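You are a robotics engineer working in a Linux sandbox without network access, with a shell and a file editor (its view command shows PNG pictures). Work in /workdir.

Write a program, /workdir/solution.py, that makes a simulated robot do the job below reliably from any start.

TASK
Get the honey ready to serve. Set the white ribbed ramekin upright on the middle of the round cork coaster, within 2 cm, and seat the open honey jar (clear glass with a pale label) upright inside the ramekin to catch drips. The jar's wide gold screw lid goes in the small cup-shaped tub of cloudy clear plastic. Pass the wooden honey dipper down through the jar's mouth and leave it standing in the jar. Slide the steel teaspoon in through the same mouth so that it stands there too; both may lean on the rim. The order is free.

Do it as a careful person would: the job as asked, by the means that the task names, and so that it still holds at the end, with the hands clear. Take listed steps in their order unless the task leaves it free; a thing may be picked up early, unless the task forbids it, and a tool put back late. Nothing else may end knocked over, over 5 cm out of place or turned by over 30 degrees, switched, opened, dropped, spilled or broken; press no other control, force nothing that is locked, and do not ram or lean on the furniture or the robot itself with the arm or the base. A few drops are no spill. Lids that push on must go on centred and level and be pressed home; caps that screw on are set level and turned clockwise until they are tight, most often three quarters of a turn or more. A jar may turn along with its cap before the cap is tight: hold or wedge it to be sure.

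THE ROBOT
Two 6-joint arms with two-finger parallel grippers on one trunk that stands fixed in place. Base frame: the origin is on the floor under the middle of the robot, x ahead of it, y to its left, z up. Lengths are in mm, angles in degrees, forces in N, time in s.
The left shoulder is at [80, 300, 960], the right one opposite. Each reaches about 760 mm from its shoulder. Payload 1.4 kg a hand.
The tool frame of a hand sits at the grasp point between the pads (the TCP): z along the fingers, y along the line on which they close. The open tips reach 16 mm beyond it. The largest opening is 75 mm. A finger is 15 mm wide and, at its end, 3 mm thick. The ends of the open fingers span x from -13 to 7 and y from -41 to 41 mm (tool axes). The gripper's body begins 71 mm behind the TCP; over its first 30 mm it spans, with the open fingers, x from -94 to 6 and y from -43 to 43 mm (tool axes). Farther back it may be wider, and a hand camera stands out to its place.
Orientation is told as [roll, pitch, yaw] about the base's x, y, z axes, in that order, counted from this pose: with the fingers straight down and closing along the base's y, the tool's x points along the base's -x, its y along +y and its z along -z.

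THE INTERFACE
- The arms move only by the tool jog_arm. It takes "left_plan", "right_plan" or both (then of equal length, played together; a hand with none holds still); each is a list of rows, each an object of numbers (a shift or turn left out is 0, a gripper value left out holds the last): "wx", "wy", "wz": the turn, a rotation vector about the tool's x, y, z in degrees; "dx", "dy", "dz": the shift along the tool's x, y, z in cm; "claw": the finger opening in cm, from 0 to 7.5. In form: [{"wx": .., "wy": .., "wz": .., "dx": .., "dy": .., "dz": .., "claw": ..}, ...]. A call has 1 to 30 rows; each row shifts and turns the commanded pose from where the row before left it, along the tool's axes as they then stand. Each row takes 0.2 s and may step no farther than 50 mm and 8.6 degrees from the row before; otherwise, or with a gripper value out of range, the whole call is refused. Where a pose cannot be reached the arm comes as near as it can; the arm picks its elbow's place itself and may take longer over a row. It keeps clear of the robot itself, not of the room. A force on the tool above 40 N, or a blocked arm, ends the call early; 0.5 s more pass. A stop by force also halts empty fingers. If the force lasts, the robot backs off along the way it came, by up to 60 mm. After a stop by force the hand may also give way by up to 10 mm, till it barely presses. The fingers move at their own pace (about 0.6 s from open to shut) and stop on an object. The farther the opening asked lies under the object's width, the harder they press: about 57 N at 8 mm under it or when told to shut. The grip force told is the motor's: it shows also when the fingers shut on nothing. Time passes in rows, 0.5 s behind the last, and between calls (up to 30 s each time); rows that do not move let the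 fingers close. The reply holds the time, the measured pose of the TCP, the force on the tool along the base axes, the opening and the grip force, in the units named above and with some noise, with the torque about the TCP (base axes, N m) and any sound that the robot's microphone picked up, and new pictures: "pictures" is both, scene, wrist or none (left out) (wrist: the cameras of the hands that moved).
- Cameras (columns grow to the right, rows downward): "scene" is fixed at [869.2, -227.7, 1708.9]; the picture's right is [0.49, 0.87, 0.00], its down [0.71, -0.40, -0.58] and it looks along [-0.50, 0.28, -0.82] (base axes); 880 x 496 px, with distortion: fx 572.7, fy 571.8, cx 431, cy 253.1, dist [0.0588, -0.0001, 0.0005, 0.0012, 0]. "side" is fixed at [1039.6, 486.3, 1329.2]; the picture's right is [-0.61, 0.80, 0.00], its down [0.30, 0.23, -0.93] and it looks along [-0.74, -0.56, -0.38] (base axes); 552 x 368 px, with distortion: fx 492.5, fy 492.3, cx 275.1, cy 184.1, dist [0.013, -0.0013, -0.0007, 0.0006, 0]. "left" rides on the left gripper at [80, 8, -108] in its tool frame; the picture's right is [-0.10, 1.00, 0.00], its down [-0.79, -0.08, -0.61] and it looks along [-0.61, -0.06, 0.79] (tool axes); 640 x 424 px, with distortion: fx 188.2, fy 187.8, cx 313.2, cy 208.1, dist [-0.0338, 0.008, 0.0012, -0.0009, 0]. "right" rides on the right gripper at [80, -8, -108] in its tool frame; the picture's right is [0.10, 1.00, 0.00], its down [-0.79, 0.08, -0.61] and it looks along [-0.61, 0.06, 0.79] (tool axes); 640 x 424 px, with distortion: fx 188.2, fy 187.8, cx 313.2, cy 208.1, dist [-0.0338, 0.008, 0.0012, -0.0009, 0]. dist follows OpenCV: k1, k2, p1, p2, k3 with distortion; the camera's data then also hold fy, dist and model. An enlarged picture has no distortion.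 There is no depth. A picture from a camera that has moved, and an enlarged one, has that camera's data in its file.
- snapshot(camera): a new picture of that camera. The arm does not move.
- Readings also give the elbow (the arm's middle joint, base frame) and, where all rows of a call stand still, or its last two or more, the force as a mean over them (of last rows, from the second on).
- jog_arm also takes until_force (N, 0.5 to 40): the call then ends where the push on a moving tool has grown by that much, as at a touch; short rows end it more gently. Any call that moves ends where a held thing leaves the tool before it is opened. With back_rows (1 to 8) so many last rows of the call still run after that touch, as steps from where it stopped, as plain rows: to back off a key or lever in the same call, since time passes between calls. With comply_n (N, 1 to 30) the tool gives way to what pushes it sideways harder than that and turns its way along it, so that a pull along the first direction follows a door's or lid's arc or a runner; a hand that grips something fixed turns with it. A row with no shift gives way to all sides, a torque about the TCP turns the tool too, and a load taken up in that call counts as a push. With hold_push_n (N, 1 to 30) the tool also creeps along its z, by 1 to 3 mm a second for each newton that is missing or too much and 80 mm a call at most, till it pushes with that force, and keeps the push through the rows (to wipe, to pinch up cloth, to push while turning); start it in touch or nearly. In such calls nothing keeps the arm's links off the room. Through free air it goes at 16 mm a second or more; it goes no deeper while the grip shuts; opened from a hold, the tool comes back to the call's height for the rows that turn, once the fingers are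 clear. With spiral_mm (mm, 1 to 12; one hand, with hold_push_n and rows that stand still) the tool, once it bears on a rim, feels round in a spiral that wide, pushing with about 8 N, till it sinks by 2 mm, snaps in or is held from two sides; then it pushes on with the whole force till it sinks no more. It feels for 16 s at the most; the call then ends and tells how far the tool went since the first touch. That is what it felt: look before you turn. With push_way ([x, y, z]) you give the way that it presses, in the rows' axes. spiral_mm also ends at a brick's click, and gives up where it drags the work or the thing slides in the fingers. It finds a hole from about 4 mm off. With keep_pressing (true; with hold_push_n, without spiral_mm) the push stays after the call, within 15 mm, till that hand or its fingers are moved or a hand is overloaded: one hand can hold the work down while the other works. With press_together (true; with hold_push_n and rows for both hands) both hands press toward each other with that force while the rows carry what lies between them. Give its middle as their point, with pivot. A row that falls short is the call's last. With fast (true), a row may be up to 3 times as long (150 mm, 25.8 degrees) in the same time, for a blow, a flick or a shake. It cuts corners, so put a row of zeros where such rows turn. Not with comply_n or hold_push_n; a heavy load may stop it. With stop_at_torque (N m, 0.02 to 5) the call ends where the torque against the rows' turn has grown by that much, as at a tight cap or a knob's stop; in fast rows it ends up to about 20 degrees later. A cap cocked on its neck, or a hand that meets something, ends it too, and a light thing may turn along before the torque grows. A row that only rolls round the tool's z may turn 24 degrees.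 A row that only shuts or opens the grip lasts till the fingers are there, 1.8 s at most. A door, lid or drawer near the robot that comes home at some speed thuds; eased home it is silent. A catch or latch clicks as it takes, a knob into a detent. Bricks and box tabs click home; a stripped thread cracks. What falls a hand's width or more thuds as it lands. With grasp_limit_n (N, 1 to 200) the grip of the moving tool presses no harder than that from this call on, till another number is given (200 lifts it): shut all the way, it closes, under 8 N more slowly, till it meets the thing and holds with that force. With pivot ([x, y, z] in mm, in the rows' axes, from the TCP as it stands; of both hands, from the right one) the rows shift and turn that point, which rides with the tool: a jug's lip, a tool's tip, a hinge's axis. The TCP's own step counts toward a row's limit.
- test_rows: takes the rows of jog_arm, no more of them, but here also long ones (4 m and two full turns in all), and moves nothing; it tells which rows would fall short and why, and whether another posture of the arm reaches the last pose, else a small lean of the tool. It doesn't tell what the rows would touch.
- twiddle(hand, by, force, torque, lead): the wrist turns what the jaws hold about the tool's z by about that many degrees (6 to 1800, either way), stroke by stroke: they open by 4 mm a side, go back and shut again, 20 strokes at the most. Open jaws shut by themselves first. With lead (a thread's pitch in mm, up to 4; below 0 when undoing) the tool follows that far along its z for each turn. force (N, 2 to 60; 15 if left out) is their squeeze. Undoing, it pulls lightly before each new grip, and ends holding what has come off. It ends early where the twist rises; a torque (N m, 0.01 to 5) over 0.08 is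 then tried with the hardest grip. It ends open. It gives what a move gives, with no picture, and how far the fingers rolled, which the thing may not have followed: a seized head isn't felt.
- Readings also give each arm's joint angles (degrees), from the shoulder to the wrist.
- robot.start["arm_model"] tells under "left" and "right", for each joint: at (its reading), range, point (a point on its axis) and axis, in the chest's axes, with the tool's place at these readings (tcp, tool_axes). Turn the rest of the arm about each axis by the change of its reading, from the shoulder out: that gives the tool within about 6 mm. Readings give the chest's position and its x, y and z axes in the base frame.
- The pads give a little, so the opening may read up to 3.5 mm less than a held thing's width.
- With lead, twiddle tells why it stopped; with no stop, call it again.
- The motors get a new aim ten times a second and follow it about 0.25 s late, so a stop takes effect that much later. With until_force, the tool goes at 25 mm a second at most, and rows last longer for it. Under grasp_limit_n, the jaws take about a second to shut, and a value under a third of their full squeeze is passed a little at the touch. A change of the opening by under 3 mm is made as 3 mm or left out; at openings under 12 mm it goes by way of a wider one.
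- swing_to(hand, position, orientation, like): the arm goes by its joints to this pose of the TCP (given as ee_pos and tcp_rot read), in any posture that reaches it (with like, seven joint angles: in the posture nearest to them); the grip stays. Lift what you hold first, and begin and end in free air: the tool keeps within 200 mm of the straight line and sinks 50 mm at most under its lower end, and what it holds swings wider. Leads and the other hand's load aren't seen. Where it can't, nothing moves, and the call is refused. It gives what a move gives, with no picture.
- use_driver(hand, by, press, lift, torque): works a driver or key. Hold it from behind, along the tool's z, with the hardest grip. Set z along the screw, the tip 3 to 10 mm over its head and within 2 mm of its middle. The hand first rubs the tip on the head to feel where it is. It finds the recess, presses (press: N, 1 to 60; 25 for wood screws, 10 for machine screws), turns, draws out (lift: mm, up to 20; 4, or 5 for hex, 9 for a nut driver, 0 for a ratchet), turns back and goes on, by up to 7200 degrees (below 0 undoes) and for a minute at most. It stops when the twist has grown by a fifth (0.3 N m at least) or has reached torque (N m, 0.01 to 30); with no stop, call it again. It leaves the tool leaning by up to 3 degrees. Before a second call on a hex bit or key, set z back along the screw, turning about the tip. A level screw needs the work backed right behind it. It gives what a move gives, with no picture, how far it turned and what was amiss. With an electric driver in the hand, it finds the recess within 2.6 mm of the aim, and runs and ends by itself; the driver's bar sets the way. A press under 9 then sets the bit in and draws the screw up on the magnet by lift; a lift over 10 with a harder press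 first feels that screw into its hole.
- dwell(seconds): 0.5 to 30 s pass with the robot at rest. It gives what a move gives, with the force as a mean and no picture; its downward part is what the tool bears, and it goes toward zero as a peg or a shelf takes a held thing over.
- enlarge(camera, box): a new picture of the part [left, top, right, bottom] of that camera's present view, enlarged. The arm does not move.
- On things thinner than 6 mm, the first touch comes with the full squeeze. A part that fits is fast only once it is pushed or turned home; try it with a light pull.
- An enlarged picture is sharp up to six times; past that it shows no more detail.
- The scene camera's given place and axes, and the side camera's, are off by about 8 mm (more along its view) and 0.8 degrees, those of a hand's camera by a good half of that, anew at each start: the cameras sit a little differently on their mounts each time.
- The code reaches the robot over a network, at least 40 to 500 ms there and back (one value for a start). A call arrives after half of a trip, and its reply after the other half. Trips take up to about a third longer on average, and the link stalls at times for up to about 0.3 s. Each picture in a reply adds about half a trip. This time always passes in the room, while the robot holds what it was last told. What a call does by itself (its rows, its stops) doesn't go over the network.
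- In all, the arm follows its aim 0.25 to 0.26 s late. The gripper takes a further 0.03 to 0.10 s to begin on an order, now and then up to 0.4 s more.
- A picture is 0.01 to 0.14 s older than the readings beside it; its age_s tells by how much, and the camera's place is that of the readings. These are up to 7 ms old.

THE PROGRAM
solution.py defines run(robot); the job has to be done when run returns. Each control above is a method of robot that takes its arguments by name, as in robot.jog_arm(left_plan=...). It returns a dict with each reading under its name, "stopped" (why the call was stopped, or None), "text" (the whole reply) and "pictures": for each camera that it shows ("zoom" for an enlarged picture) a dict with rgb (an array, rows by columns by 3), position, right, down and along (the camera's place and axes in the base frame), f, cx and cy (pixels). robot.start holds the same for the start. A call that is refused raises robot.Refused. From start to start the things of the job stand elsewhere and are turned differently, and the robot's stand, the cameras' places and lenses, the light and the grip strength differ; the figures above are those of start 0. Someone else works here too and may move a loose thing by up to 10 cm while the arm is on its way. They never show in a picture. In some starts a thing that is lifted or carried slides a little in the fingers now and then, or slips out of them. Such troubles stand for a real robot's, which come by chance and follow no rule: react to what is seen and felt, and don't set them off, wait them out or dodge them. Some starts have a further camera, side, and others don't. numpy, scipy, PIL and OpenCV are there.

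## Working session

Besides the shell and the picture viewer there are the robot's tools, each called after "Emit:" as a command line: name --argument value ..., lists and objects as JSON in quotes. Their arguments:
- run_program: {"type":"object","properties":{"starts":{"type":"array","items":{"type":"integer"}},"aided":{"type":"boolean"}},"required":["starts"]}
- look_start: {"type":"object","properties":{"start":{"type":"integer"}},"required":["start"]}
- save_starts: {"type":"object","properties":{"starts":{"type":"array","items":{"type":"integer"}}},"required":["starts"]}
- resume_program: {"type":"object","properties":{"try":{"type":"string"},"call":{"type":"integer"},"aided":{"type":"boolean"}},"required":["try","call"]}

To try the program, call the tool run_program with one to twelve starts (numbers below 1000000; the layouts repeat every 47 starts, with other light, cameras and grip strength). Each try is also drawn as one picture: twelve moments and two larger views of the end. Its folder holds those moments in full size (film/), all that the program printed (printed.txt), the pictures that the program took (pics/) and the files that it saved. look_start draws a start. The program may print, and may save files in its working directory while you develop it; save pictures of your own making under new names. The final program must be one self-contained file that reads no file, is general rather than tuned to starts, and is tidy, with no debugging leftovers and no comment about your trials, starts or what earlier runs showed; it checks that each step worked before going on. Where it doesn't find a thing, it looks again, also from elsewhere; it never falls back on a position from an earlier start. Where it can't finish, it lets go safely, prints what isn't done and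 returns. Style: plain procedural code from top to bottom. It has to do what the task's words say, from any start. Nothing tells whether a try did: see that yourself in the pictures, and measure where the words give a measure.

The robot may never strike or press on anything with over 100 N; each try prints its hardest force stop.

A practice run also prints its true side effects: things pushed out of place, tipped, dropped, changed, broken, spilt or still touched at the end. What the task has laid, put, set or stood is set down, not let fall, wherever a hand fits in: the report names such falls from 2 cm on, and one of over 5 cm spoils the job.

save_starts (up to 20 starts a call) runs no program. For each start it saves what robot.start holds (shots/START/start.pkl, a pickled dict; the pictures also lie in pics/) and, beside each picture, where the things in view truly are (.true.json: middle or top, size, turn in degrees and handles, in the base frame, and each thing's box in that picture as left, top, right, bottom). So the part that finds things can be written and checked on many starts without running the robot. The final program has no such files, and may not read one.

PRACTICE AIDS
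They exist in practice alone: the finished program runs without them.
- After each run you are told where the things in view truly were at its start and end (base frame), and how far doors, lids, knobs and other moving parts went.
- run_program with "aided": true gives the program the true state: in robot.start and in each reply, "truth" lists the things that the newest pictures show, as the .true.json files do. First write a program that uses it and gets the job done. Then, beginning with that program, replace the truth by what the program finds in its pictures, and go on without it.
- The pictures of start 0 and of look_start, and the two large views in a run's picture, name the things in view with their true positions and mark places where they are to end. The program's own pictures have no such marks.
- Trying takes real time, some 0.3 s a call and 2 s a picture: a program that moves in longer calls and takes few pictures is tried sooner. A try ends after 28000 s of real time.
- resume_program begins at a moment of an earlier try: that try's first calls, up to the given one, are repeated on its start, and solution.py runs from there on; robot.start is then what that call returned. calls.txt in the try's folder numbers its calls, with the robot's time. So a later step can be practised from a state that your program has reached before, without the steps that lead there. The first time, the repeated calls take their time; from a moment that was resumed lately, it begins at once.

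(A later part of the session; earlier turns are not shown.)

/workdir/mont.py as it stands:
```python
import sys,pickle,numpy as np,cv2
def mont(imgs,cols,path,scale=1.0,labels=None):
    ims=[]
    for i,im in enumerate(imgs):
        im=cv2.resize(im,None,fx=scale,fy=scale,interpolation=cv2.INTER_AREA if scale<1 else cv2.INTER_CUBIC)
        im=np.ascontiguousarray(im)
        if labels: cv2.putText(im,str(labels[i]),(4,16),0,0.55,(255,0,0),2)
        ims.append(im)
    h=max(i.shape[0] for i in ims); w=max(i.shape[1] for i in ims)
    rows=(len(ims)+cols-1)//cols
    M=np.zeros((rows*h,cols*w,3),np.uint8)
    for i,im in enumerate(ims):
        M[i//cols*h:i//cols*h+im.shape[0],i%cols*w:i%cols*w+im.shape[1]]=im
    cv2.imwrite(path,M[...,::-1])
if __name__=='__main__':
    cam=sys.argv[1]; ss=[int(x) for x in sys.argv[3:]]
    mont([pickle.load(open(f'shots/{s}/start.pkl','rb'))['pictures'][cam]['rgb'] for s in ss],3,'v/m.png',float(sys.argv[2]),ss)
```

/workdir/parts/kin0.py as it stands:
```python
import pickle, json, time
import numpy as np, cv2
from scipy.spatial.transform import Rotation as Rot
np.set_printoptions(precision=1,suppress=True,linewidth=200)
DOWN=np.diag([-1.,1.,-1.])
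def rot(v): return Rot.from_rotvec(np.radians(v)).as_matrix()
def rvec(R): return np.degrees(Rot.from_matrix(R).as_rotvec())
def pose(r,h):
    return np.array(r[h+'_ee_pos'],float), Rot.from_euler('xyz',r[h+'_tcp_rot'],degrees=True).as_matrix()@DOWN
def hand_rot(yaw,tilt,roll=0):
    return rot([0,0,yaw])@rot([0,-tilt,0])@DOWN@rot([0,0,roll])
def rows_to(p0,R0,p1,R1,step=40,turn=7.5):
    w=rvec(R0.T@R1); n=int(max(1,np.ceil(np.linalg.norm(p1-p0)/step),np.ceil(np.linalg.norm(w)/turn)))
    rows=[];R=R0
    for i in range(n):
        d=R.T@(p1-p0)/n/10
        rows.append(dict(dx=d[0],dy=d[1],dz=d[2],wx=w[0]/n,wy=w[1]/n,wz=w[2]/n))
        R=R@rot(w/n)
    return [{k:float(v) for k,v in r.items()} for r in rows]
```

```bash
cd /workdir; cat >> parts/kin0.py <<'E'

SIDE={'left':1,'right':-1}
L1,L2,L3,BEND=264.0,252.3,73.9,13.75
WRIST=np.array([-43.3,0,-166.6])
LO=np.array([-148,-88,2,-88,-88,-118.]);HI=np.array([148,118,175,88,88,118.])
def ik(h,p,R):
    """angles: base yaw, shoulder, elbow, wrist pitch, wrist yaw (to the left +), roll (about tool z); nan if too far"""
    w=p+R@WRIST-[60,300*SIDE[h],960]
    a=np.arctan2(w[1],w[0]); f=np.array([np.cos(a),np.sin(a),0]); n=np.array([-f[1],f[0],0])
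    z=R[:,2]; q5=np.arcsin(np.clip(z@n,-1,1)); d=np.arctan2(z@f,z[2])%(2*np.pi)
    r=np.hypot(w[0],w[1])-20-L3*np.sin(d); e=w[2]-L3*np.cos(d)
    c=(r*r+e*e-L1*L1-L2*L2)/(2*L1*L2)
    if abs(c)>1: return np.full(6,np.nan)
    b=np.arccos(c); q2=np.arctan2(r,e)-np.arctan2(L2*np.sin(b),L1+L2*np.cos(b))
    x0=np.cos(d)*f-np.sin(d)*np.array([0,0,1.]); y0=np.cross(z,x0)
    q6=np.arctan2(R[:,0]@y0,R[:,0]@x0)
    q=np.degrees([a,q2,b,d-q2-b,q5,q6]); q[2]+=BEND; q[3]-=BEND
    return q
def fk(h,q):
    A=rot([0,0,q[0]]); p=np.array([60,300*SIDE[h],960.])+A@[20,0,0]
    p=p+A@rot([0,q[1],0])@[0,0,L1]
    p=p+A@rot([0,q[1]+q[2]-BEND,0])@[0,0,L2]
    B=A@rot([0,q[1]+q[2]+q[3],0]); p=p+B@[0,0,L3]
    R=B@rot([-q[4],0,0])@rot([0,0,q[5]])
    return p-R@WRIST,R
def ok(q,m=2): return bool(np.all(q>LO+m) and np.all(q<HI-m) and q[2]>20)
def rows_between(P):
    rows=[]
    for (p0,R0),(p1,R1) in zip(P,P[1:]):
        d=R0.T@(p1-p0)/10; w=rvec(R0.T@R1)
        rows.append({k:float(v) for k,v in zip(('dx','dy','dz','wx','wy','wz'),[*d,*w])})
    return rows
def joint_path(h,q0,q1,step=40,turn=7.5):
    n=1
    while True:
        P=[fk(h,q0+(q1-q0)*i/n) for i in range(n+1)]
        if all(np.linalg.norm(a[0]-b[0])<step and np.linalg.norm(rvec(a[1].T@b[1]))<turn for a,b in zip(P,P[1:])): return P
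        n+=1
E
cat > t.py <<'E'
exec(open('parts/kin0.py').read())
s=pickle.load(open('shots/0/start.pkl','rb'))
for h in SIDE:
    q=ik(h,*pose(s,h)); print(q,s[h+'_joint angles'],fk(h,q)[0],pose(s,h)[0])
# max radius for tilt and height (roll 0 / 90)
for roll in (0,90,116):
  print('roll',roll)
  for z in (910,940,990,1050,1100,1150,1200):
    out=[]
    for tilt in (0,10,20,30,40,50,60,70,80,90,100,110):
        rs=[r for r in range(200,800,4) if ok(ik('right',np.array([60+r,-300,z*1.]),hand_rot(0,tilt,roll)))]
        out.append(f'{tilt}:{min(rs)}-{max(rs)}' if rs else '')
    print(z,' '.join(out))
E
python3 t.py
```

```text
[ -0.2   7.6 118.4  53.7   0.3   0.3] [0.2, 7.8, 0.0, 118.2, 53.7, 90.3, -0.3] [306.5 300.2 885.5] [306.5 300.2 885.5]
[ -0.2   7.7 118.4  53.4  -0.5  -0.2] [-0.3, 7.9, 0.0, 118.3, 53.4, 90.5, -0.3] [ 307.1 -302.6  884.6] [ 307.1 -302.6  884.6]
roll 0
910 0:200-444 10:200-496 20:200-540 30:200-584 40:200-628 50:200-672 60:200-708 70:292-740 80:340-760 90:464-772 100:584-776 110:660-768
940 0:200-420 10:200-480 20:200-524 30:200-572 40:200-616 50:200-660 60:200-700 70:208-736 80:320-760 90:356-772 100:552-776 110:644-772
990 0:200-356 10:200-440 20:200-500 30:200-544 40:200-596 50:200-640 60:200-684 70:200-720 80:220-752 90:320-768 100:456-776 110:604-776
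1050  10:200-340 20:200-444 30:200-504 40:200-556 50:200-608 60:200-656 70:200-700 80:200-732 90:224-756 100:288-768 110:508-772
1100   20:216-344 30:200-456 40:200-516 50:200-572 60:200-624 70:200-672 80:200-712 90:200-740 100:224-760 110:240-764
1150    30:244-348 40:200-464 50:200-524 60:200-584 70:200-640 80:200-684 90:200-720 100:200-740 110:216-752
1200     40:256-352 50:200-464 60:200-532 70:200-596 80:200-648 90:200-688 100:200-720 110:200-736
roll 90
910 0:200-484 10:200-540 20:200-584 30:200-628 40:200-668 50:200-704 60:284-736 70:332-756 80:392-768 90:520-772 100:604-760 110:656-740
940 0:200-460 10:200-524 20:200-572 30:200-616 40:200-660 50:200-700 60:200-732 70:312-756 80:344-768 90:480-772 100:584-764 110:648-748
990 0:200-396 10:200-488 20:200-544 30:200-592 40:200-640 50:200-680 60:200-716 70:200-744 80:312-764 90:348-772 100:532-768 110:620-756
1050  10:200-400 20:200-500 30:200-556 40:200-608 50:200-656 60:200-696 70:200-728 80:200-752 90:280-764 100:332-768 110:564-756
1100   20:216-424 30:200-516 40:200-572 50:200-624 60:200-668 70:200-708 80:200-736 90:200-752 100:220-760 110:316-756
1150    30:224-444 40:200-524 50:200-584 60:200-636 70:200-680 80:200-712 90:200-736 100:200-748 110:204-748
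1200     40:224-460 50:200-532 60:200-592 70:200-644 80:200-684 90:200-712 100:200-728 110:200-732
roll 116
910 0:200-504 10:200-560 20:200-604 30:200-648 40:200-688 50:200-720 60:312-748 70:344-764 80:432-772   
940 0:200-480 10:200-544 20:200-592 30:200-636 40:200-680 50:200-716 60:272-744 70:332-764 80:364-772   
990 0:200-416 10:200-508 20:200-568 30:200-616 40:200-660 50:200-700 60:200-732 70:212-756 80:336-768   
1050  10:204-428 20:200-524 30:200-580 40:200-628 50:200-676 60:200-712 70:200-740 80:216-760   
1100   20:220-456 30:200-540 40:200-596 50:200-644 60:200-688 70:200-724 80:200-744   
1150    30:224-480 40:200-552 50:200-608 60:200-656 70:200-696 80:200-728 90:200-200  
1200     40:216-496 50:200-560 60:200-620 70:200-664 80:200-700 90:200-200  
```

```bash
cd /workdir; cat > exp.py <<'E'
def run(robot):
    s=robot.start; log=[]
    q={h:ik(h,*pose(s,h)) for h in SIDE}
    rng=np.random.default_rng(1)
    def go(h,q1,pic=None):
        rows=rows_between(joint_path(h,q[h],q1)); q[h]=q1
        while rows:
            kw={h+'_plan':rows[:30]}; rows=rows[30:]
            r=robot.jog_arm(**kw)
            if 'out of reach' in r['text'] or r['stopped']: print(r['text'])
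        return r
    park={h:np.array([25.*SIDE[h],0,75,80,0,0]) for h in SIDE}
    for h in SIDE:
        p,R=pose(s,h); go(h,ik(h,np.array([p[0]-15,p[1],1010]),R)); go(h,park[h])
    log.append(('scene',robot.snapshot(camera='scene')['pictures']['scene'],None))
    log.append(('side',robot.snapshot(camera='side')['pictures']['side'],None))
    for h in SIDE:
        n=0
        while n<14:
            p=np.array([rng.uniform(330,600),SIDE[h]*rng.uniform(-60,300),rng.uniform(1060,1180)])
            yaw=np.degrees(np.arctan2(p[1]-300*SIDE[h],p[0]-60))
            R=hand_rot(yaw+rng.uniform(-40,40),rng.uniform(10,60),rng.uniform(-70,70))
            q1=ik(h,p,R)
            if not ok(q1,4): continue
            c=p+R@[80,8*SIDE[h],-108]
            if c[2]<1070 or (p+R@[-94,0,-71])[2]<1050: continue
            good=0
            for o in s['truth']:
                if o['name'] in('coaster','ramekin','lid'):
                    v=R.T@(np.array(o['centre'])-c); al=v@[-.61,0,.79]; u=v[1]/al;w=v@[-.79,0,-.61]/al
                    good+= al>0 and abs(u)<1.4 and abs(w)<.9 and (w<-.2 or abs(u)>1)
            if good<3: continue
            if min(a[0][2] for a in joint_path(h,q[h],q1))<1040: go(h,park[h])
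            go(h,q1); r=robot.dwell(seconds=0.5); pic=robot.snapshot(camera=h)['pictures'][h]
            log.append((h,pic,{k:v for k,v in r.items() if k!='pictures'})); n+=1
            print(h,q1,pose(r,h)[0]-p,rvec(pose(r,h)[1]@R.T))
        go(h,park[h])
    pickle.dump((s['truth'],log),open('log.pkl','wb'))
E
cat parts/kin0.py exp.py > solution.py
```

```text
(no output)
```

Emit:
run_program --starts '[0,5]' --aided true

```text
start 0: the program ran to its end; ended at 114 s after 92 calls; force stops 0; side effects: none; picture: runs/007_start0/film.png
truly, at the start (base frame, mm): ramekin middle [545.0, -221.0, 923.0], turned -89.0 degrees; coaster middle [589.0, -43.0, 903.0], turned 84.0 degrees; honey jar middle [467.0, 15.0, 948.0], turned 106.0 degrees; lid middle [460.0, 110.0, 907.0], turned -90.0 degrees; clear plastic tub middle [621.0, 129.0, 936.0], turned 76.0 degrees; honey dipper middle [451.0, -108.0, 912.0], turned 179.0 degrees; honey jar top [467.0, 15.0, 904.0], turned 106.0 degrees; teaspoon middle [547.0, 266.0, 907.0], turned 125.0 degrees; parsley sprig middle [662.0, -378.0, 909.0], turned 94.0 degrees; parsley sprig middle [712.0, -335.0, 909.0], turned 86.0 degrees
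truly, at the end (base frame, mm): ramekin middle [545.0, -221.0, 923.0], turned -89.0 degrees; coaster middle [589.0, -43.0, 903.0], turned 84.0 degrees; honey jar middle [467.0, 15.0, 948.0], turned 106.0 degrees; lid middle [460.0, 110.0, 907.0], turned -90.0 degrees; clear plastic tub middle [621.0, 129.0, 936.0], turned 76.0 degrees; honey dipper middle [451.0, -108.0, 912.0], turned 179.0 degrees; honey jar top [467.0, 15.0, 904.0], turned 106.0 degrees; teaspoon middle [547.0, 266.0, 907.0], turned 125.0 degrees; parsley sprig middle [662.0, -378.0, 909.0], turned 94.0 degrees; parsley sprig middle [712.0, -335.0, 909.0], turned 86.0 degrees
left [-47.8  17.9  61.   50.9  15.1 -42.8] [-1.6 -1.6  0.9] [ 0.3  0.2 -0.1]
left [-28.1 -11.9  93.5  57.9  14.9 -26.4] [ 0.  -1.3  1.6] [-0.2 -0.2  0.1]
left [-40.2  21.9  48.3  69.8   5.9 -72.3] [2.2 3.3 0.8] [ 0.1 -0.5  0.3]
left [-25.2  12.9  62.3  82.3   1.6 -59.7] [ 5.2 -0.4 -2.2] [ 0.3 -0.2  0.3]
left [-30.7  -5.7  96.1  50.9  -0.6 -50.8] [ 1.   2.3 -0.9] [0.2 0.6 0.7]
left [-37.5   6.2  76.1  70.7   7.9 -72.9] [ 0.2  1.5 -0.3] [-0.2 -0.4 -0.4]
left [-32.7   1.   76.3  63.   -4.1   4.7] [-0.1 -0.7 -5.2] [0.7 0.7 0.5]
left [-20.7 -21.7 100.4  49.4 -23.7  83.5] [ 0.3 -0.4 -1.4] [0.4 0.3 0.2]
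left [-43.1   7.2  83.3  49.8  33.7 -39. ] [-0.6  1.3 -0.7] [-0.1  0.2 -0.3]
left [ -9.6   6.   76.5  74.  -16.3 -34.9] [ 2.8  0.4 -5.2] [0.6 0.5 0.5]
left [-38.3  -1.2  82.9  59.9  21.  -37.2] [ 1.2 -0.7 -3.5] [ 0.2  0.5 -0.1]
left [-22.    7.3  85.1  50.8 -26.   89.6] [-1.4  1.5  4. ] [-0.1 -0.2  0.4]
left [-51.    9.   84.8  44.5  29.4 -70.8] [-1.4  2.7  0.8] [ 0.2  0.2 -0.3]
left [ -9.4 -24.7 113.5  36.5 -25.3 -38.3] [2.1 1.4 3. ] [0.3 0.6 0.3]
right [22.4 -0.  83.7 58.4  9.9 13.6] [-0.7 -3.8 -1.1] [-0.6  0.2 -0. ]
right [ 15.9 -13.2  86.8  64.7  14.2  -3.8] [ 2.7 -0.2  1.2] [ 0.1 -0.3 -0.5]
right [ 20.1  11.8  52.2  82.9   5.6 -23.8] [-0.9 -1.8  1.1] [ 0.7 -0.2 -0.2]
right [ 13.2  -7.7  90.1  63.5  18.  -18.8] [ 0.8  2.3 -1.8] [-0.8  0.3  0.2]
right [  5.7 -17.6  89.4  57.6  16.7 -46.8] [ 0.6  1.  -5.1] [ 0.2  1.2 -0. ]
right [31.9 21.8 53.6 77.1  8.8 -5.5] [0.5 0.4 1.1] [ 0.3 -0.5  0.1]
right [  1.4   2.2  72.7  59.6  20.  -45.7] [ 3.2 -2.8 -2.3] [ 0.1  0.8 -0.5]
right [ 22.5 -21.  102.9  55.2 -21.7  -1. ] [-0.3  0.2  0.2] [-0.1  0.4  0.4]
right [22.4 -2.5 78.8 64.4 19.3 18.1] [ 0.3 -2.4 -1.3] [-0.5 -0.1  0.1]
right [27.8  1.1 75.7 69.9  1.2 12.8] [-1.7 -0.5  1. ] [ 0.3 -0.1 -0.1]
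right [39.8 28.7 47.8 77.2 -2.1  4.3] [-3.   1.8  4.6] [ 0.8 -0.  -0.4]
right [ 36.1  -8.5  92.   48.3 -16.1  14.6] [-1.9  2.9 -0.9] [-0.5  0.5  0.7]
right [14.9 14.5 54.1 73.3 24.2  1.8] [-1.3  0.4  3.8] [-0.1 -0.3 -0.2]
right [  0.6 -29.5 116.   39.8  22.6 -36.1] [1.  0.8 0.8] [0.3 0.6 0. ]

start 5: the program ran to its end; ended at 112 s after 92 calls; force stops 0; side effects: none; picture: runs/007_start5/film.png
truly, at the start (base frame, mm): ramekin middle [582.0, -197.0, 923.0], turned 49.0 degrees; coaster middle [616.0, -34.0, 903.0], turned 129.0 degrees; honey jar middle [452.0, -33.0, 948.0], turned 1.0 degrees; lid middle [460.0, 110.0, 907.0], turned -90.0 degrees; clear plastic tub middle [570.0, 110.0, 936.0], turned 72.0 degrees; honey dipper middle [441.0, -240.0, 912.0], turned -108.0 degrees; honey jar top [452.0, -33.0, 904.0], turned 1.0 degrees; teaspoon middle [522.0, 363.0, 907.0], turned 57.0 degrees; parsley sprig middle [662.0, -378.0, 909.0], turned 94.0 degrees; parsley sprig middle [712.0, -335.0, 909.0], turned 86.0 degrees
truly, at the end (base frame, mm): ramekin middle [582.0, -197.0, 923.0], turned 49.0 degrees; coaster middle [616.0, -34.0, 903.0], turned 129.0 degrees; honey jar middle [464.0, -122.0, 948.0], turned 2.0 degrees; lid middle [460.0, 110.0, 907.0], turned -90.0 degrees; clear plastic tub middle [570.0, 110.0, 936.0], turned 72.0 degrees; honey dipper middle [441.0, -240.0, 912.0], turned -108.0 degrees; honey jar top [464.0, -122.0, 904.0], turned 2.0 degrees; teaspoon middle [522.0, 363.0, 907.0], turned 57.0 degrees; parsley sprig middle [662.0, -378.0, 909.0], turned 94.0 degrees
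left [-47.8  17.9  61.   50.9  15.1 -42.8] [-1.1  0.8  0.1] [ 0.4  0.3 -0.4]
left [-28.1 -11.9  93.5  57.9  14.9 -26.4] [ 1.8 -1.7 -0.7] [-0.2 -0.4  0.2]
left [-25.9   4.7  79.3  72.8   5.5 -63.8] [-0.5  0.1 -0.9] [ 0.4 -0.4 -0.3]
left [-40.2  21.9  48.3  69.8   5.9 -72.3] [-2.6  2.3  2.2] [ 0.1 -0.1 -0.2]
left [-25.2  12.9  62.3  82.3   1.6 -59.7] [ 2.7 -1.5 -2.1] [ 0.1 -0.2  0.4]
left [-44.2  -4.4  80.7  51.8  14.7 -74.3] [ 1.9  0.1 -3.3] [ 0.3  0.4 -0.4]
left [-30.7  -5.7  96.1  50.9  -0.6 -50.8] [ 1.4 -0.3 -0.4] [-0.   0.3  0.3]
left [-37.5   6.2  76.1  70.7   7.9 -72.9] [-0.8  1.6  0.4] [-0.3 -0.1 -0.2]
left [-32.7   1.   76.3  63.   -4.1   4.7] [-0.5 -0.8 -2.6] [0.4 0.1 0.2]
left [-20.7 -21.7 100.4  49.4 -23.7  83.5] [-0.1  0.1 -1.5] [0.3 0.8 0.4]
left [-43.1   7.2  83.3  49.8  33.7 -39. ] [-2.   1.  -0.7] [ 0.2  0.1 -0.2]
left [ -9.6   6.   76.5  74.  -16.3 -34.9] [ 2.3  1.2 -4.1] [0.4 0.7 0.4]
left [-26.3 -11.4 109.5  29.4 -15.9  72.2] [ 0.5  0.5 -1.3] [0.3 0.8 0.4]
left [-38.3  -1.2  82.9  59.9  21.  -37.2] [-0.2  1.2 -1.4] [-0.1 -0.2 -0.3]
right [22.4 -0.  83.7 58.4  9.9 13.6] [ 0.5 -1.   3.1] [-0.2 -0.3  0. ]
right [ -1.8   6.8  74.8  51.8  24.  -37.1] [-2.7 -0.6 -2. ] [ 0.   0.6 -0.5]
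right [ 15.9 -13.2  86.8  64.7  14.2  -3.8] [2.3 2.8 0.6] [ 0.1 -0.4  0.3]
right [ 20.1  11.8  52.2  82.9   5.6 -23.8] [-2.1  0.3  0.1] [ 0.3 -0.1 -0.2]
right [ 13.2  -7.7  90.1  63.5  18.  -18.8] [-0.1 -0.2 -0. ] [-0.4 -0.1  0.2]
right [ 36.    4.8  88.6  44.4  -6.4 -17.6] [-5.1 -1.6 -2.8] [-0.3  0.6  0.4]
right [  0.   13.5  65.4  61.8  31.2 -24.3] [-0.6 -2.3  1.6] [-0.4 -0.1 -0.4]
right [  5.7 -17.6  89.4  57.6  16.7 -46.8] [ 0.4 -0.7  0.8] [ 0.6  0.2 -0.3]
right [31.9 21.8 53.6 77.1  8.8 -5.5] [-0.4  0.2  1.6] [ 0.2 -0.2  0.3]
right [  1.4   2.2  72.7  59.6  20.  -45.7] [ 0.1  0.4 -1.1] [-0.2  0.7 -0.6]
right [  0.3 -24.2  97.7  49.9  21.4 -40.8] [ 0.1  0.7 -1.2] [-0.5  0.4 -0.1]
right [ 22.5 -21.  102.9  55.2 -21.7  -1. ] [2.4 1.  4.4] [ 0.4 -0.8  0.5]
right [ 31.4   9.3  64.8  67.4  -3.8 -10.9] [-0.8  0.9  1. ] [ 0.2 -0.1 -0.2]
right [27.8  1.1 75.7 69.9  1.2 12.8] [ 2.2  3.  -0.5] [-0.4 -0.3  0.3]
```

```bash
cd /workdir; cat > parts/cam0.py <<'E'
def project(cam,P):
    v=(np.asarray(P,float)-cam['position'])@np.array([cam['right'],cam['down'],cam['along']]).T
    z=np.maximum(v[...,2],1e-3); x=v[...,0]/z; y=v[...,1]/z
    if 'dist' in cam:
        k1,k2,p1,p2,k3=cam['dist']; r2=np.minimum(x*x+y*y,9); g=1+r2*(k1+r2*(k2+r2*k3))
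        x,y=x*g+2*p1*x*y+p2*(r2+2*x*x),y*g+p1*(r2+2*y*y)+2*p2*x*y
    return np.stack([cam['f']*x+cam['cx'],cam.get('fy',cam['f'])*y+cam['cy']],-1)
def rays(cam,uv):
    uv=np.asarray(uv,float); xd=(uv[...,0]-cam['cx'])/cam['f']; yd=(uv[...,1]-cam['cy'])/cam.get('fy',cam['f']); x,y=xd,yd
    if 'dist' in cam:
        k1,k2,p1,p2,k3=cam['dist']
        for _ in range(8):
            r2=x*x+y*y; g=1+r2*(k1+r2*(k2+r2*k3))
            x,y=(xd-2*p1*x*y-p2*(r2+2*x*x))/g,(yd-p1*(r2+2*y*y)-2*p2*x*y)/g
    return x[...,None]*cam['right']+y[...,None]*cam['down']+cam['along']
def ring(c,r,z,n=72):
    a=np.linspace(0,2*np.pi,n,endpoint=False); return np.stack([c[0]+r*np.cos(a),c[1]+r*np.sin(a),np.full(n,z*1.)],1)
E
cat > t.py <<'E'
exec(open('parts/kin0.py').read());exec(open('parts/cam0.py').read())
from mont import mont
tr,log=pickle.load(open('runs/007_start0/log.pkl','rb'))
T={o['name']:o for o in tr if 'centre' in o}
RINGS={'coaster':(50,906),'ramekin':(44.5,945),'lid':(30,913),'honey jar':(27,996),'clear plastic tub':(37,972)}
ims=[]
for h,pic,r in [log[i] for i in (2,3,5,9,10,11,16,17,20,23,26,29)]:
    im=pic['rgb'].copy()
    for n,(rad,z) in RINGS.items():
        for u in project(pic,ring(T[n]['centre'],rad,z,24)): cv2.circle(im,tuple(int(x) for x in u),1,(255,0,0),-1)
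    ims.append(im)
mont(ims,3,'v/m.png',1.0)
E
python3 t.py
```

```text
(no output)
```

View /workdir/v/m.png

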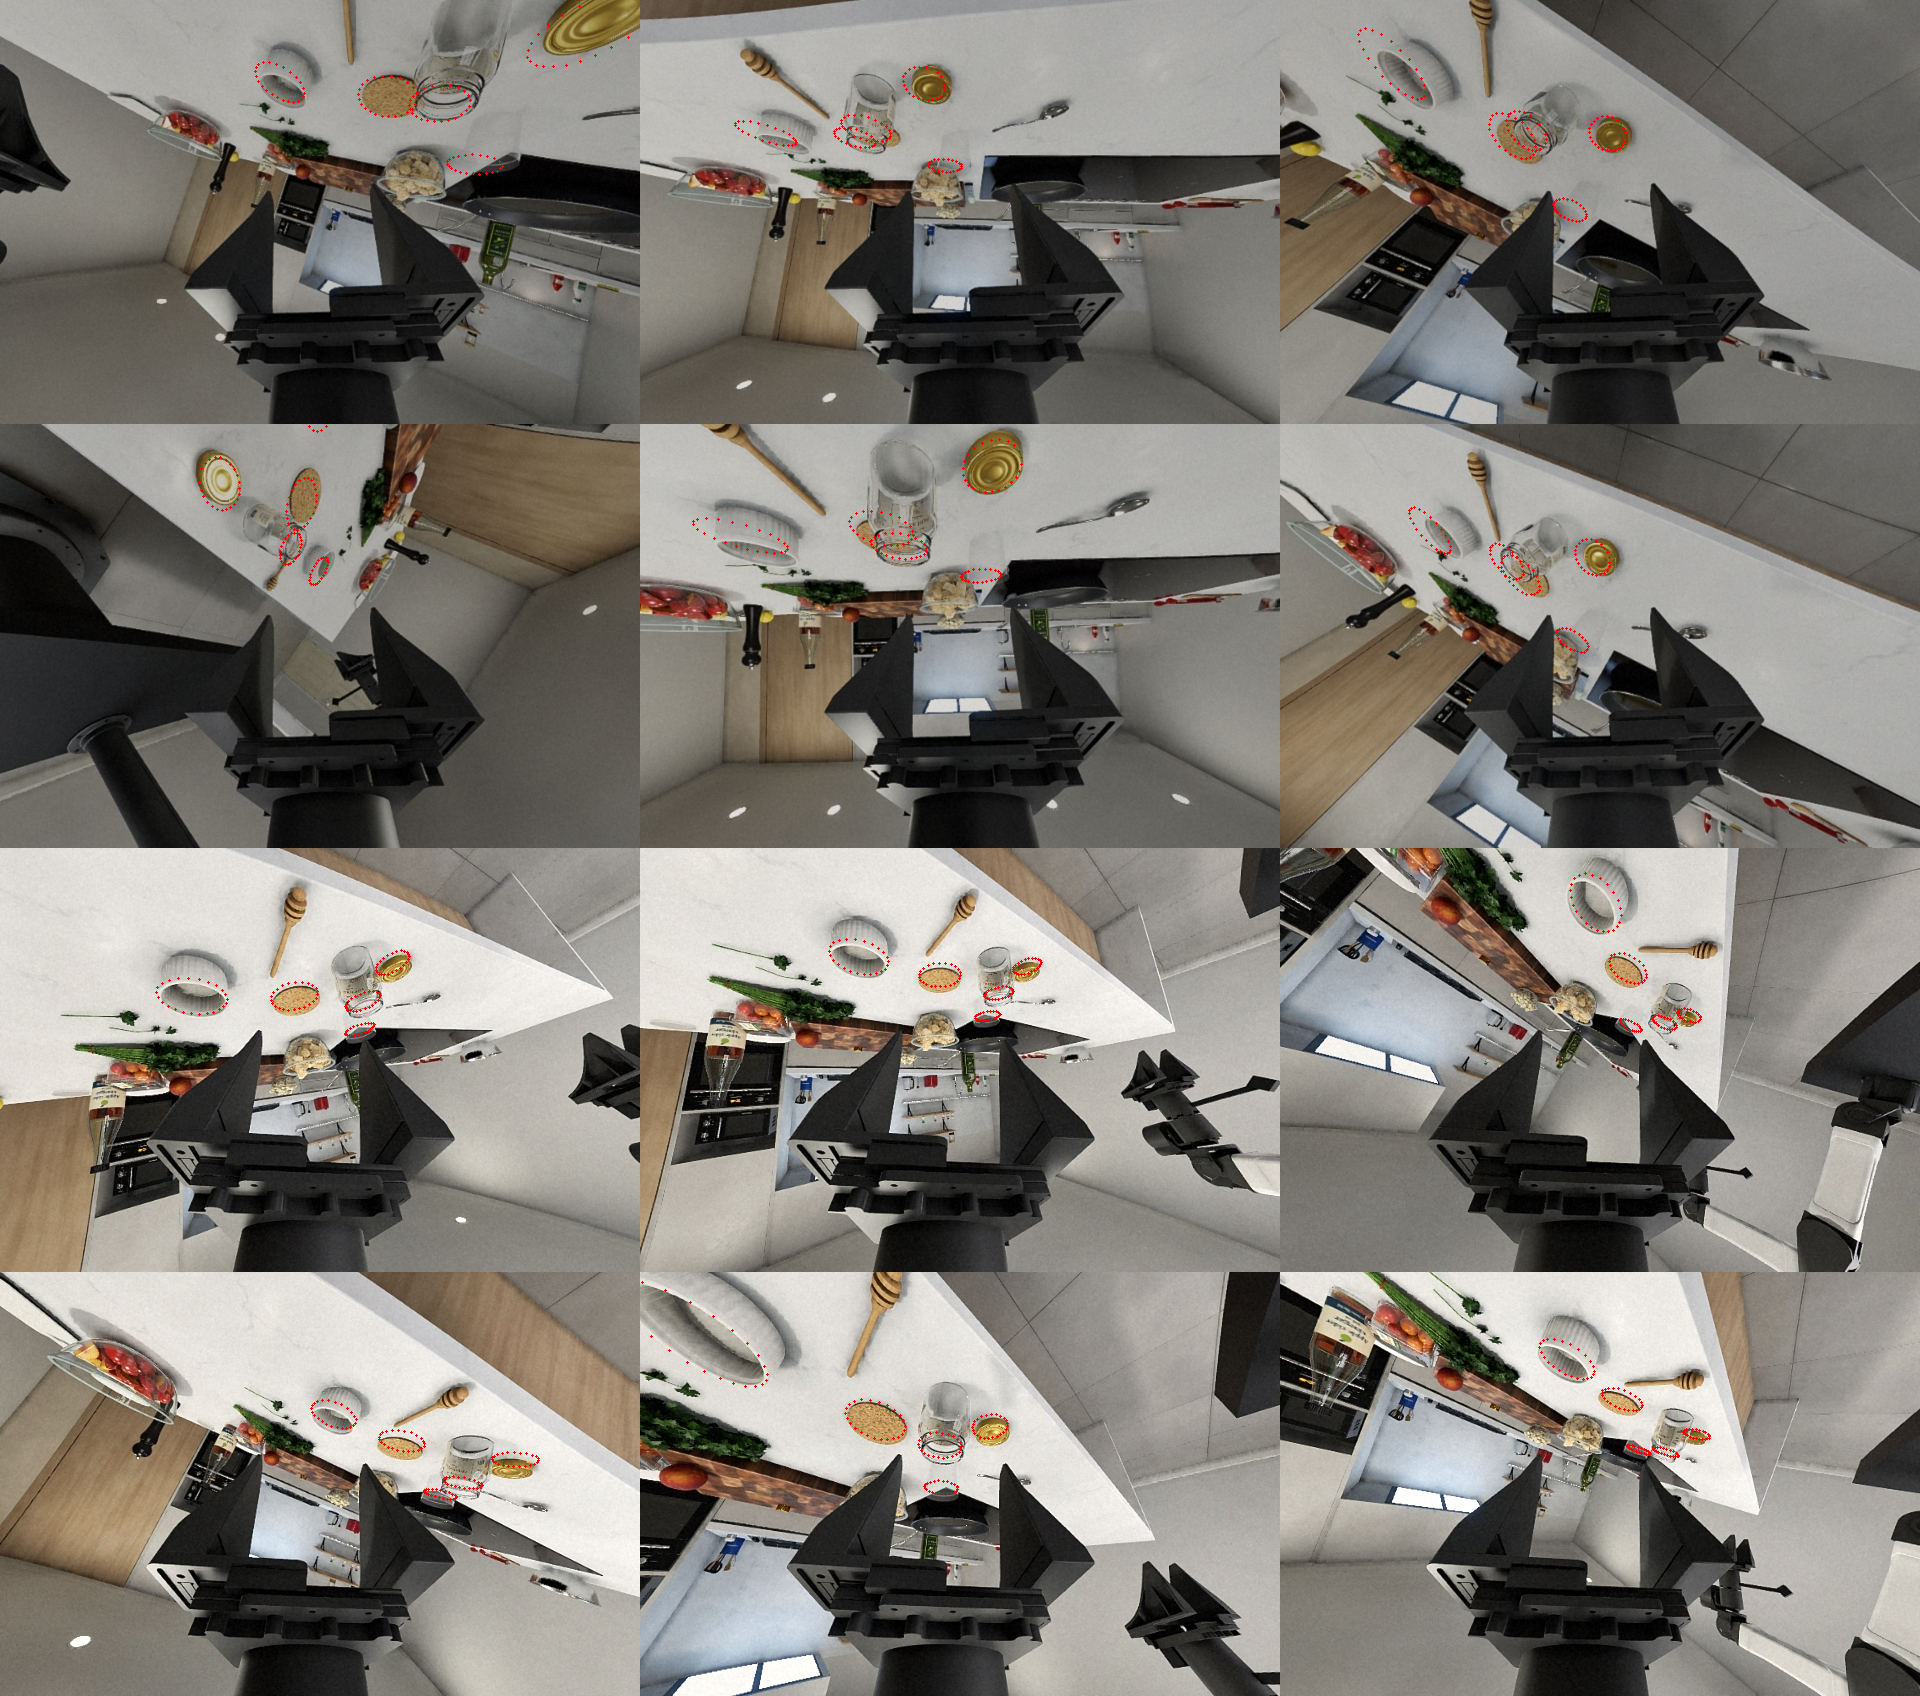

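```bash
cd /workdir; cat > sfm.py <<'E'
exec(open('parts/kin0.py').read());exec(open('parts/cam0.py').read())
import sys
from scipy.optimize import least_squares
from scipy.ndimage import map_coordinates
def moved(cam,x):
    c=dict(cam); R=rot(x[3:6]); c['position']=cam['position']+x[:3]
    for k in('right','down','along'): c[k]=R@cam[k]
    return c
def outline(c,r,z0,z1,eye,n=48):
    a=np.linspace(0,2*np.pi,n,endpoint=False); N=np.stack([np.cos(a),np.sin(a),0*a],1)
    P=np.array([c[0],c[1],0])+r*N; near=((eye-P)*N).sum(1)>0; P[:,2]=np.where(near,z0,z1)
    return P,np.stack([-N[:,1],N[:,0],0*a],1),N
def fit(pic,T,edge_x,x0=np.zeros(6)):
    im=pic['rgb'].astype(np.float32); ch=cv2.GaussianBlur((im[...,0]-im[...,2])/(im[...,0]+20),(0,0),.6); g=cv2.GaussianBlur(im.mean(2),(0,0),.6)
    ch=np.clip(ch,0.03,.3)
    parts=[outline(T['coaster']['centre'],50,900.5,906,pic['position'])+(ch,),outline(T['lid']['centre'],29.6,900,913.3,pic['position'])+(ch,)]
    # coarse rotation search
    best=(-1e9,None)
    def sc(x):
        c=moved(pic,x); s=0
        for P,Tn,N,I in parts:
            c0=P.mean(0)
            a=project(c,c0+(P-c0)*.8); b=project(c,c0+(P-c0)*1.25)
            s+=map_coordinates(I,a.T[::-1],order=1).mean()-map_coordinates(I,b.T[::-1],order=1).mean()
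        return s-1e-4*np.sum((x[3:]-x0[3:])**2)
    gr=np.arange(-7.5,7.6,1.5)
    x=max((x0+np.array([0,0,0,a,b,c]) for a in gr for b in gr for c in gr),key=sc)
    return x,parts
if __name__=='__main__':
    run=sys.argv[1]
    tr,log=pickle.load(open(f'runs/{run}/log.pkl','rb'))
    T={o['name']:o for o in tr if 'centre' in o}
    sift=cv2.SIFT_create(contrastThreshold=0.02); F=[];X=[];OBS=[]
    for h,pic,r in log:
        x,parts=fit(pic,T,0)
        for L in (8,5,3,2):
            obs=[]; c=moved(pic,x)
            for P,Tn,N,I in parts:
                u=project(c,P); t=project(c,P+Tn)-u; n=np.stack([t[:,1],-t[:,0]],1); n/=np.linalg.norm(n,axis=1)[:,None]
                n*=np.sign(((project(c,P+N)-u)*n).sum(1))[:,None]
                s=np.arange(-L,L+.01,.25); S=u[:,None]+s[None,:,None]*n[:,None]
                d=map_coordinates(I,(S-.7*n[:,None]).transpose(2,0,1)[::-1],order=1)-map_coordinates(I,(S+.7*n[:,None]).transpose(2,0,1)[::-1],order=1)
                k=d.argmax(1); m=d.max(1)>.08
                obs.append((P[m],S[np.arange(len(k)),k][m],n[m]))
            P,U,Nn=[np.concatenate(a) for a in zip(*obs)]
            x=least_squares(lambda y:np.r_[((project(moved(pic,y),P)-U)*Nn).sum(1),y[:3]/8,y[3:]/4],x,loss='soft_l1',f_scale=.5).x
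        X.append(x);OBS.append((P,U,Nn))
        gray=cv2.cvtColor(pic['rgb'],cv2.COLOR_RGB2GRAY); k,d=sift.detectAndCompute(cv2.createCLAHE(2,(4,4)).apply(gray),None)
        F.append((np.array([p.pt for p in k])-.25,d))
    X=np.array(X); M=[]; bf=cv2.BFMatcher()
    for i in range(2,len(log)):
        for j in range(i+1,len(log)):
            m=[a for a,b in bf.knnMatch(F[i][1],F[j][1],k=2) if a.distance<.7*b.distance]
            if not m: continue
            a=F[i][0][[k.queryIdx for k in m]]; b=F[j][0][[k.trainIdx for k in m]]
            ra=rays(log[i][1],a); rb=rays(log[j][1],b); ra/=np.linalg.norm(ra,axis=1)[:,None]; rb/=np.linalg.norm(rb,axis=1)[:,None]
            keep=np.linalg.norm(a-b,axis=1)>6
            if keep.sum()>5: M.append((i,j,ra[keep],rb[keep]))
    I=np.concatenate([[m[0]]*len(m[2]) for m in M]);J=np.concatenate([[m[1]]*len(m[2]) for m in M]);RA=np.concatenate([m[2] for m in M]);RB=np.concatenate([m[3] for m in M])
    C=np.array([l[1]['position'] for l in log])
    def epi(X):
        R=rot(X[:,3:]); a=np.einsum('nij,nj->ni',R[I],RA); b=np.einsum('nij,nj->ni',R[J],RB); t=(C+X[:,:3])[I]-(C+X[:,:3])[J]
        ta=np.cross(t,a);tb=np.cross(t,b)
        return 188*(ta*b).sum(1)/np.sqrt((ta**2).sum(1)+(tb**2).sum(1))
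    from scipy.sparse import lil_matrix
    for thr in (12,5,2,1.2):
        keep=np.abs(epi(X))<thr
        def res(y):
            Y=y.reshape(-1,6)
            return np.concatenate([epi(Y)[keep]*.7]+[np.r_[((project(moved(l[1],y),o[0])-o[1])*o[2]).sum(1),y[:3]/8,y[3:]/4] for l,y,o in zip(log,Y,OBS)])
        n=len(res(X.ravel())); S=np.zeros((n,X.size),bool); k=keep.sum()
        for c in range(6): S[np.arange(k),I[keep]*6+c]=1;S[np.arange(k),J[keep]*6+c]=1
        for i,o in enumerate(OBS): S[k:k+len(o[0])+6,i*6:i*6+6]=1;k+=len(o[0])+6
        X=least_squares(res,X.ravel(),jac_sparsity=S,loss='soft_l1',f_scale=.4,max_nfev=25,x_scale=np.tile([3,3,3,1,1,1],len(X))).x.reshape(-1,6)
    print(keep.sum(),len(keep),np.std(epi(X)[keep]))
    for (h,pic,r),x,o in zip(log,X,OBS):
        e=np.median(np.abs(((project(moved(pic,x),o[0])-o[1])*o[2]).sum(1)))
        if r is None: print(h,x,e); continue
        p,R=pose(r,h); dp=pic['position']+x[:3]+rot(x[3:])@(p-pic['position'])-p
        print(h,ik(h,p,R),'cam',x[:3],'tcp',dp,'rot tool',R.T@x[3:],len(o[0]),round(e,2))
    pickle.dump(X,open(f'runs/{run}/X.pkl','wb'))
E
time python3 sfm.py 007_start0; python3 sfm.py 007_start5 > v/s5.txt
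```

```text
7735 14820 0.3774798576700481
scene [ 6.6 -1.9  6.3  0.7 -0.4  0.1] 0.24120940280987152
side [-1.9 -2.5 -0.4 -0.4  0.2 -0.2] 0.22548894853552426
left [-48.1  18.4  59.8  51.9  15.2 -42.8] cam [ 3.1 -0.3 -6.1] tcp [ 1.3 -6.7 -6.2] rot tool [0.6 1.  3.5] 63 0.22
left [-28.4 -11.8  93.2  58.   15.  -26.7] cam [-1.7 -0.4 -0.2] tcp [-2.4 -7.  -1.1] rot tool [1.3 0.6 2.9] 72 0.21
left [-39.8  21.3  49.1  69.2   6.2 -71.9] cam [ 1.8 -0.6 -4.9] tcp [ 2.5 -4.5 -3.6] rot tool [-0.1  0.5  2.9] 95 0.18
left [-25.1  13.8  61.7  82.    2.  -59.8] cam [-1.  -1.2 -0.5] tcp [ 0.3 -6.  -0.3] rot tool [0.6 0.7 2.5] 85 0.12
left [-30.3  -5.4  95.7  51.6  -0.5 -51.1] cam [-1.2  0.3 -0.3] tcp [-1.2 -4.3  0.5] rot tool [0.4 0.7 2.5] 71 0.19
left [-37.2   5.6  77.1  69.9   7.6 -72.2] cam [-0.4  0.  -2.3] tcp [ 0.7 -4.1 -2. ] rot tool [0.1 0.7 2.6] 81 0.09
left [-33.1   1.5  76.5  63.2  -3.4   4.2] cam [ 0.3 -1.8 -0.3] tcp [-4.7 -6.7 -1.3] rot tool [1.5 0.4 2.9] 76 0.19
left [-21.  -21.4 100.1  49.7 -23.1  83.4] cam [ 4.1 -4.2  0.6] tcp [-3.2 -3.7 -1.9] rot tool [ 1.6 -1.7  2.5] 96 0.2
left [-42.9   6.8  83.9  49.5  33.2 -38.6] cam [ 1.1  1.4 -2.6] tcp [ 1.1 -4.9 -4.4] rot tool [0.8 0.8 3.4] 74 0.18
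left [ -9.8   6.6  76.8  73.5 -15.6 -35.2] cam [-0.8 -0.2  1.7] tcp [-0.2 -5.4  3.5] rot tool [1.3 0.5 2.1] 78 0.17
left [-38.1  -0.7  83.   59.8  20.7 -37.1] cam [ 0.1  0.2 -2.7] tcp [-0.5 -5.9 -3.8] rot tool [0.9 0.7 3. ] 71 0.17
left [-21.9   6.8  84.9  51.1 -25.8  89.3] cam [ 6.9 -1.5 -2.8] tcp [-0.7 -0.7 -2.3] rot tool [ 1.6 -2.3  1.9] 96 0.24
left [-50.8   8.5  85.   44.8  29.1 -70.4] cam [ 1.3  1.6 -6.2] tcp [ 2.2 -3.6 -5.7] rot tool [0.  0.8 3.4] 89 0.15
left [ -9.1 -23.8 111.8  38.  -25.1 -38.2] cam [-1.6 -1.3 -0.9] tcp [-2.5 -6.1  2.1] rot tool [1.1 0.5 2.5] 73 0.19
right [22.  -0.1 83.8 58.9  9.8 13. ] cam [ 6. -2. -4.] tcp [ 4.3 -0.8 -7.4] rot tool [ 0.5  1.6 -1.3] 95 0.13
right [ 15.8 -13.   86.5  64.3  14.   -3.5] cam [ 4.9  0.1 -4.2] tcp [ 3.   1.9 -7.4] rot tool [-0.1  1.5 -1.3] 96 0.12
right [ 19.6  11.1  53.   82.4   6.3 -23.7] cam [ 5.4 -0.3 -3.8] tcp [ 2.8  0.4 -7.2] rot tool [-0.5  1.4 -1.2] 89 0.17
right [ 14.1  -7.1  89.7  63.6  17.  -18.6] cam [ 5.2  0.5 -3.8] tcp [ 2.5  2.  -6.9] rot tool [-0.5  1.4 -1.3] 92 0.14
right [  5.8 -17.1  89.5  57.9  16.9 -46.5] cam [ 5.   2.9 -4.2] tcp [ 2.7  4.1 -7.9] rot tool [-1.2  1.  -1.1] 81 0.09
right [31.9 21.4 54.1 76.5  8.9 -5.6] cam [ 6.  -1.1 -4.4] tcp [ 3.2 -0.7 -7.8] rot tool [ 0.1  1.6 -1.4] 95 0.09
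right [  1.    3.4  71.4  60.4  20.  -45.6] cam [ 5.3  2.5 -4.1] tcp [ 3.   3.8 -7.4] rot tool [-1.2  1.  -0.8] 69 0.11
right [ 22.4 -20.7 102.5  55.7 -21.3  -1.4] cam [ 6.1 -2.5 -2.3] tcp [ 5.  -0.7 -6.6] rot tool [-0.1  1.5 -2.1] 93 0.13
right [22.1 -2.6 79.  64.6 19.1 17.5] cam [ 4.9 -0.8 -5. ] tcp [ 3.2  0.6 -7.6] rot tool [ 0.6  1.3 -1.2] 96 0.13
right [27.8  0.6 76.2 69.7  1.4 13. ] cam [ 5.7 -1.4 -4.2] tcp [ 3.9 -0.5 -7.5] rot tool [ 0.6  1.5 -1.4] 96 0.05
right [40.1 28.3 47.4 77.5 -1.9  5.2] cam [ 6.1 -1.3 -4.3] tcp [ 3.8 -1.4 -8. ] rot tool [ 0.5  1.7 -1.6] 96 0.09
right [ 36.6  -8.   91.4  49.  -16.   14.4] cam [ 5.7 -2.7 -4.3] tcp [ 4.4  0.1 -8.2] rot tool [ 0.2  1.5 -2.5] 96 0.11
right [15.1 14.4 53.3 73.8 23.8  2.1] cam [ 5.4  0.1 -4.2] tcp [ 3.4  1.9 -7. ] rot tool [ 0.   1.5 -1. ] 93 0.13
right [  0.6 -28.8 115.1  40.5  22.8 -35.9] cam [ 5.5  1.4 -4. ] tcp [ 3.8  3.1 -7.2] rot tool [-1.1  1.  -0.8] 87 0.12
real	1m12.218s
user	1m25.098s
sys	0m0.564s
```

```bash
cd /workdir; cat > errfit.py <<'E'
exec(open('parts/kin0.py').read());exec(open('parts/cam0.py').read())
from scipy.optimize import least_squares
np.set_printoptions(precision=2)
def grav(h,q):
    # rough gravity torques (N m)
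    a2=np.radians(q[1]);a3=np.radians(q[1]+q[2]-BEND)
    e=np.array([L1*np.sin(a2),L1*np.cos(a2)]); j4=e+L2*np.array([np.sin(a3),np.cos(a3)])
    qq=q.copy();qq[0]=0;p,R=fk(h,qq); com=p+R@[-44,0,-110]; W=p+R@WRIST; x=com[0]-80; w=W[0]-80
    t4=.7*(x-j4[0])+.5*(w-j4[0]); t3=t4+1.6*(j4[0]-e[0])+.9*(j4[0]-e[0])/2; t2=t3+2.5*e[0]+1.2*e[0]/2
    d=np.radians(q[1]+q[2]+q[3]); ax=np.array([np.cos(d),0,-np.sin(d)])
    t5=-np.cross(com-W,[0,0,-.7])@ax
    return np.array([0,t2,t3,t4,t5,0])*9.81e-3
import sys
for run in sys.argv[1:]:
    tr,log=pickle.load(open(f'runs/{run}/log.pkl','rb')); X=pickle.load(open(f'runs/{run}/X.pkl','rb'))
    for h in SIDE:
        D=[]
        for (hh,pic,r),x in zip(log,X):
            if hh!=h: continue
            p,R=pose(r,h); D.append((ik(h,p,R),R.T@(pic['position']-p),pic['position']+x[:3],rot(x[3:])@R))
        for name,usem,useg in (('off',0,0),('off+mount',1,0),('off+mount+sag',1,1)):
            def res(y):
                out=[]
                for q,c,P,RT in D:
                    g=grav(h,q)*np.r_[0,y[12:16],0]*useg
                    p,R=fk(h,q+y[:6]+g); out+=[p+R@(c+y[6:9]*usem)-P,rvec(R@rot(y[9:12]*usem)@RT.T)*5]
                return np.concatenate(out+[y[:6]/3,y[6:9]/3,y[9:12]/.4,y[12:]/.3])
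            s=least_squares(res,np.zeros(16),loss='soft_l1'); e=s.fun[:-16].reshape(-1,6)
            print(run,h,name,s.x[:6],s.x[6:9],s.x[9:12],s.x[12:],'rms',np.sqrt((e[:,:3]**2).sum(1).mean()).round(2),(np.sqrt((e[:,3:]**2).sum(1).mean())/5).round(2))
E
python3 errfit.py 007_start0 007_start5
```

```text
007_start0 left off [-0.43  0.89 -0.53 -0.01 -0.82  2.32] [0. 0. 0.] [0. 0. 0.] [0. 0. 0. 0.] rms 4.13 0.82
007_start0 left off+mount [ 0.34  1.02 -1.39  1.46 -1.33  2.83] [ 2.45 -4.35  3.01] [ 0.61 -0.82  0.15] [0. 0. 0. 0.] rms 2.46 0.31
007_start0 left off+mount+sag [ 0.3   0.25 -3.46  1.55 -1.24  2.77] [ 2.34 -4.2   3.53] [ 0.71 -0.81  0.15] [ 0.13  0.36  0.13 -0.07] rms 2.06 0.28
007_start0 right off [ 0.11  1.35 -0.21  0.43 -0.1  -1.5 ] [0. 0. 0.] [0. 0. 0.] [0. 0. 0. 0.] rms 2.74 0.25
007_start0 right off+mount [-0.11  0.47  0.35  0.99  0.04 -1.67] [-4.23  0.38  4.77] [ 0.06 -0.21 -0.03] [0. 0. 0. 0.] rms 1.12 0.24
007_start0 right off+mount+sag [-0.12  0.64  0.15  1.03  0.07 -1.68] [-4.14  0.41  4.72] [ 0.08 -0.2  -0.03] [-0.03  0.03 -0.05 -0.02] rms 1.01 0.25
007_start5 left off [-1.59 -0.58  0.61 -0.9   0.29 -0.5 ] [0. 0. 0.] [0. 0. 0.] [0. 0. 0. 0.] rms 4.7 0.82
007_start5 left off+mount [-0.96 -0.85  0.88 -1.11 -0.27  0.06] [ 2.58 -3.46 -0.35] [-0.31 -0.05  0.09] [0. 0. 0. 0.] rms 4.56 0.64
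007_start5 left off+mount+sag [-1.01 -2.64 -1.23 -0.59 -0.11 -0.04] [ 2.44 -3.11  1.34] [-0.05 -0.1   0.08] [ 0.31  0.31  0.2  -0.09] rms 3.28 0.64
007_start5 right off [ 0.11 -4.2   4.6  -2.96 -1.28 -1.36] [0. 0. 0.] [0. 0. 0.] [0. 0. 0. 0.] rms 5.58 0.54
007_start5 right off+mount [ 0.77 -1.61  2.34 -2.62 -1.68 -0.89] [ 8.25 -0.78 -7.73] [ 0.25 -0.8   0.01] [0. 0. 0. 0.] rms 3.3 0.33
007_start5 right off+mount+sag [ 0.72 -2.35  3.01 -2.89 -1.68 -0.92] [ 7.75 -0.78 -7.21] [ 0.21 -0.79  0.01] [ 0.11 -0.1   0.37 -0.02] rms 2.82 0.36
```

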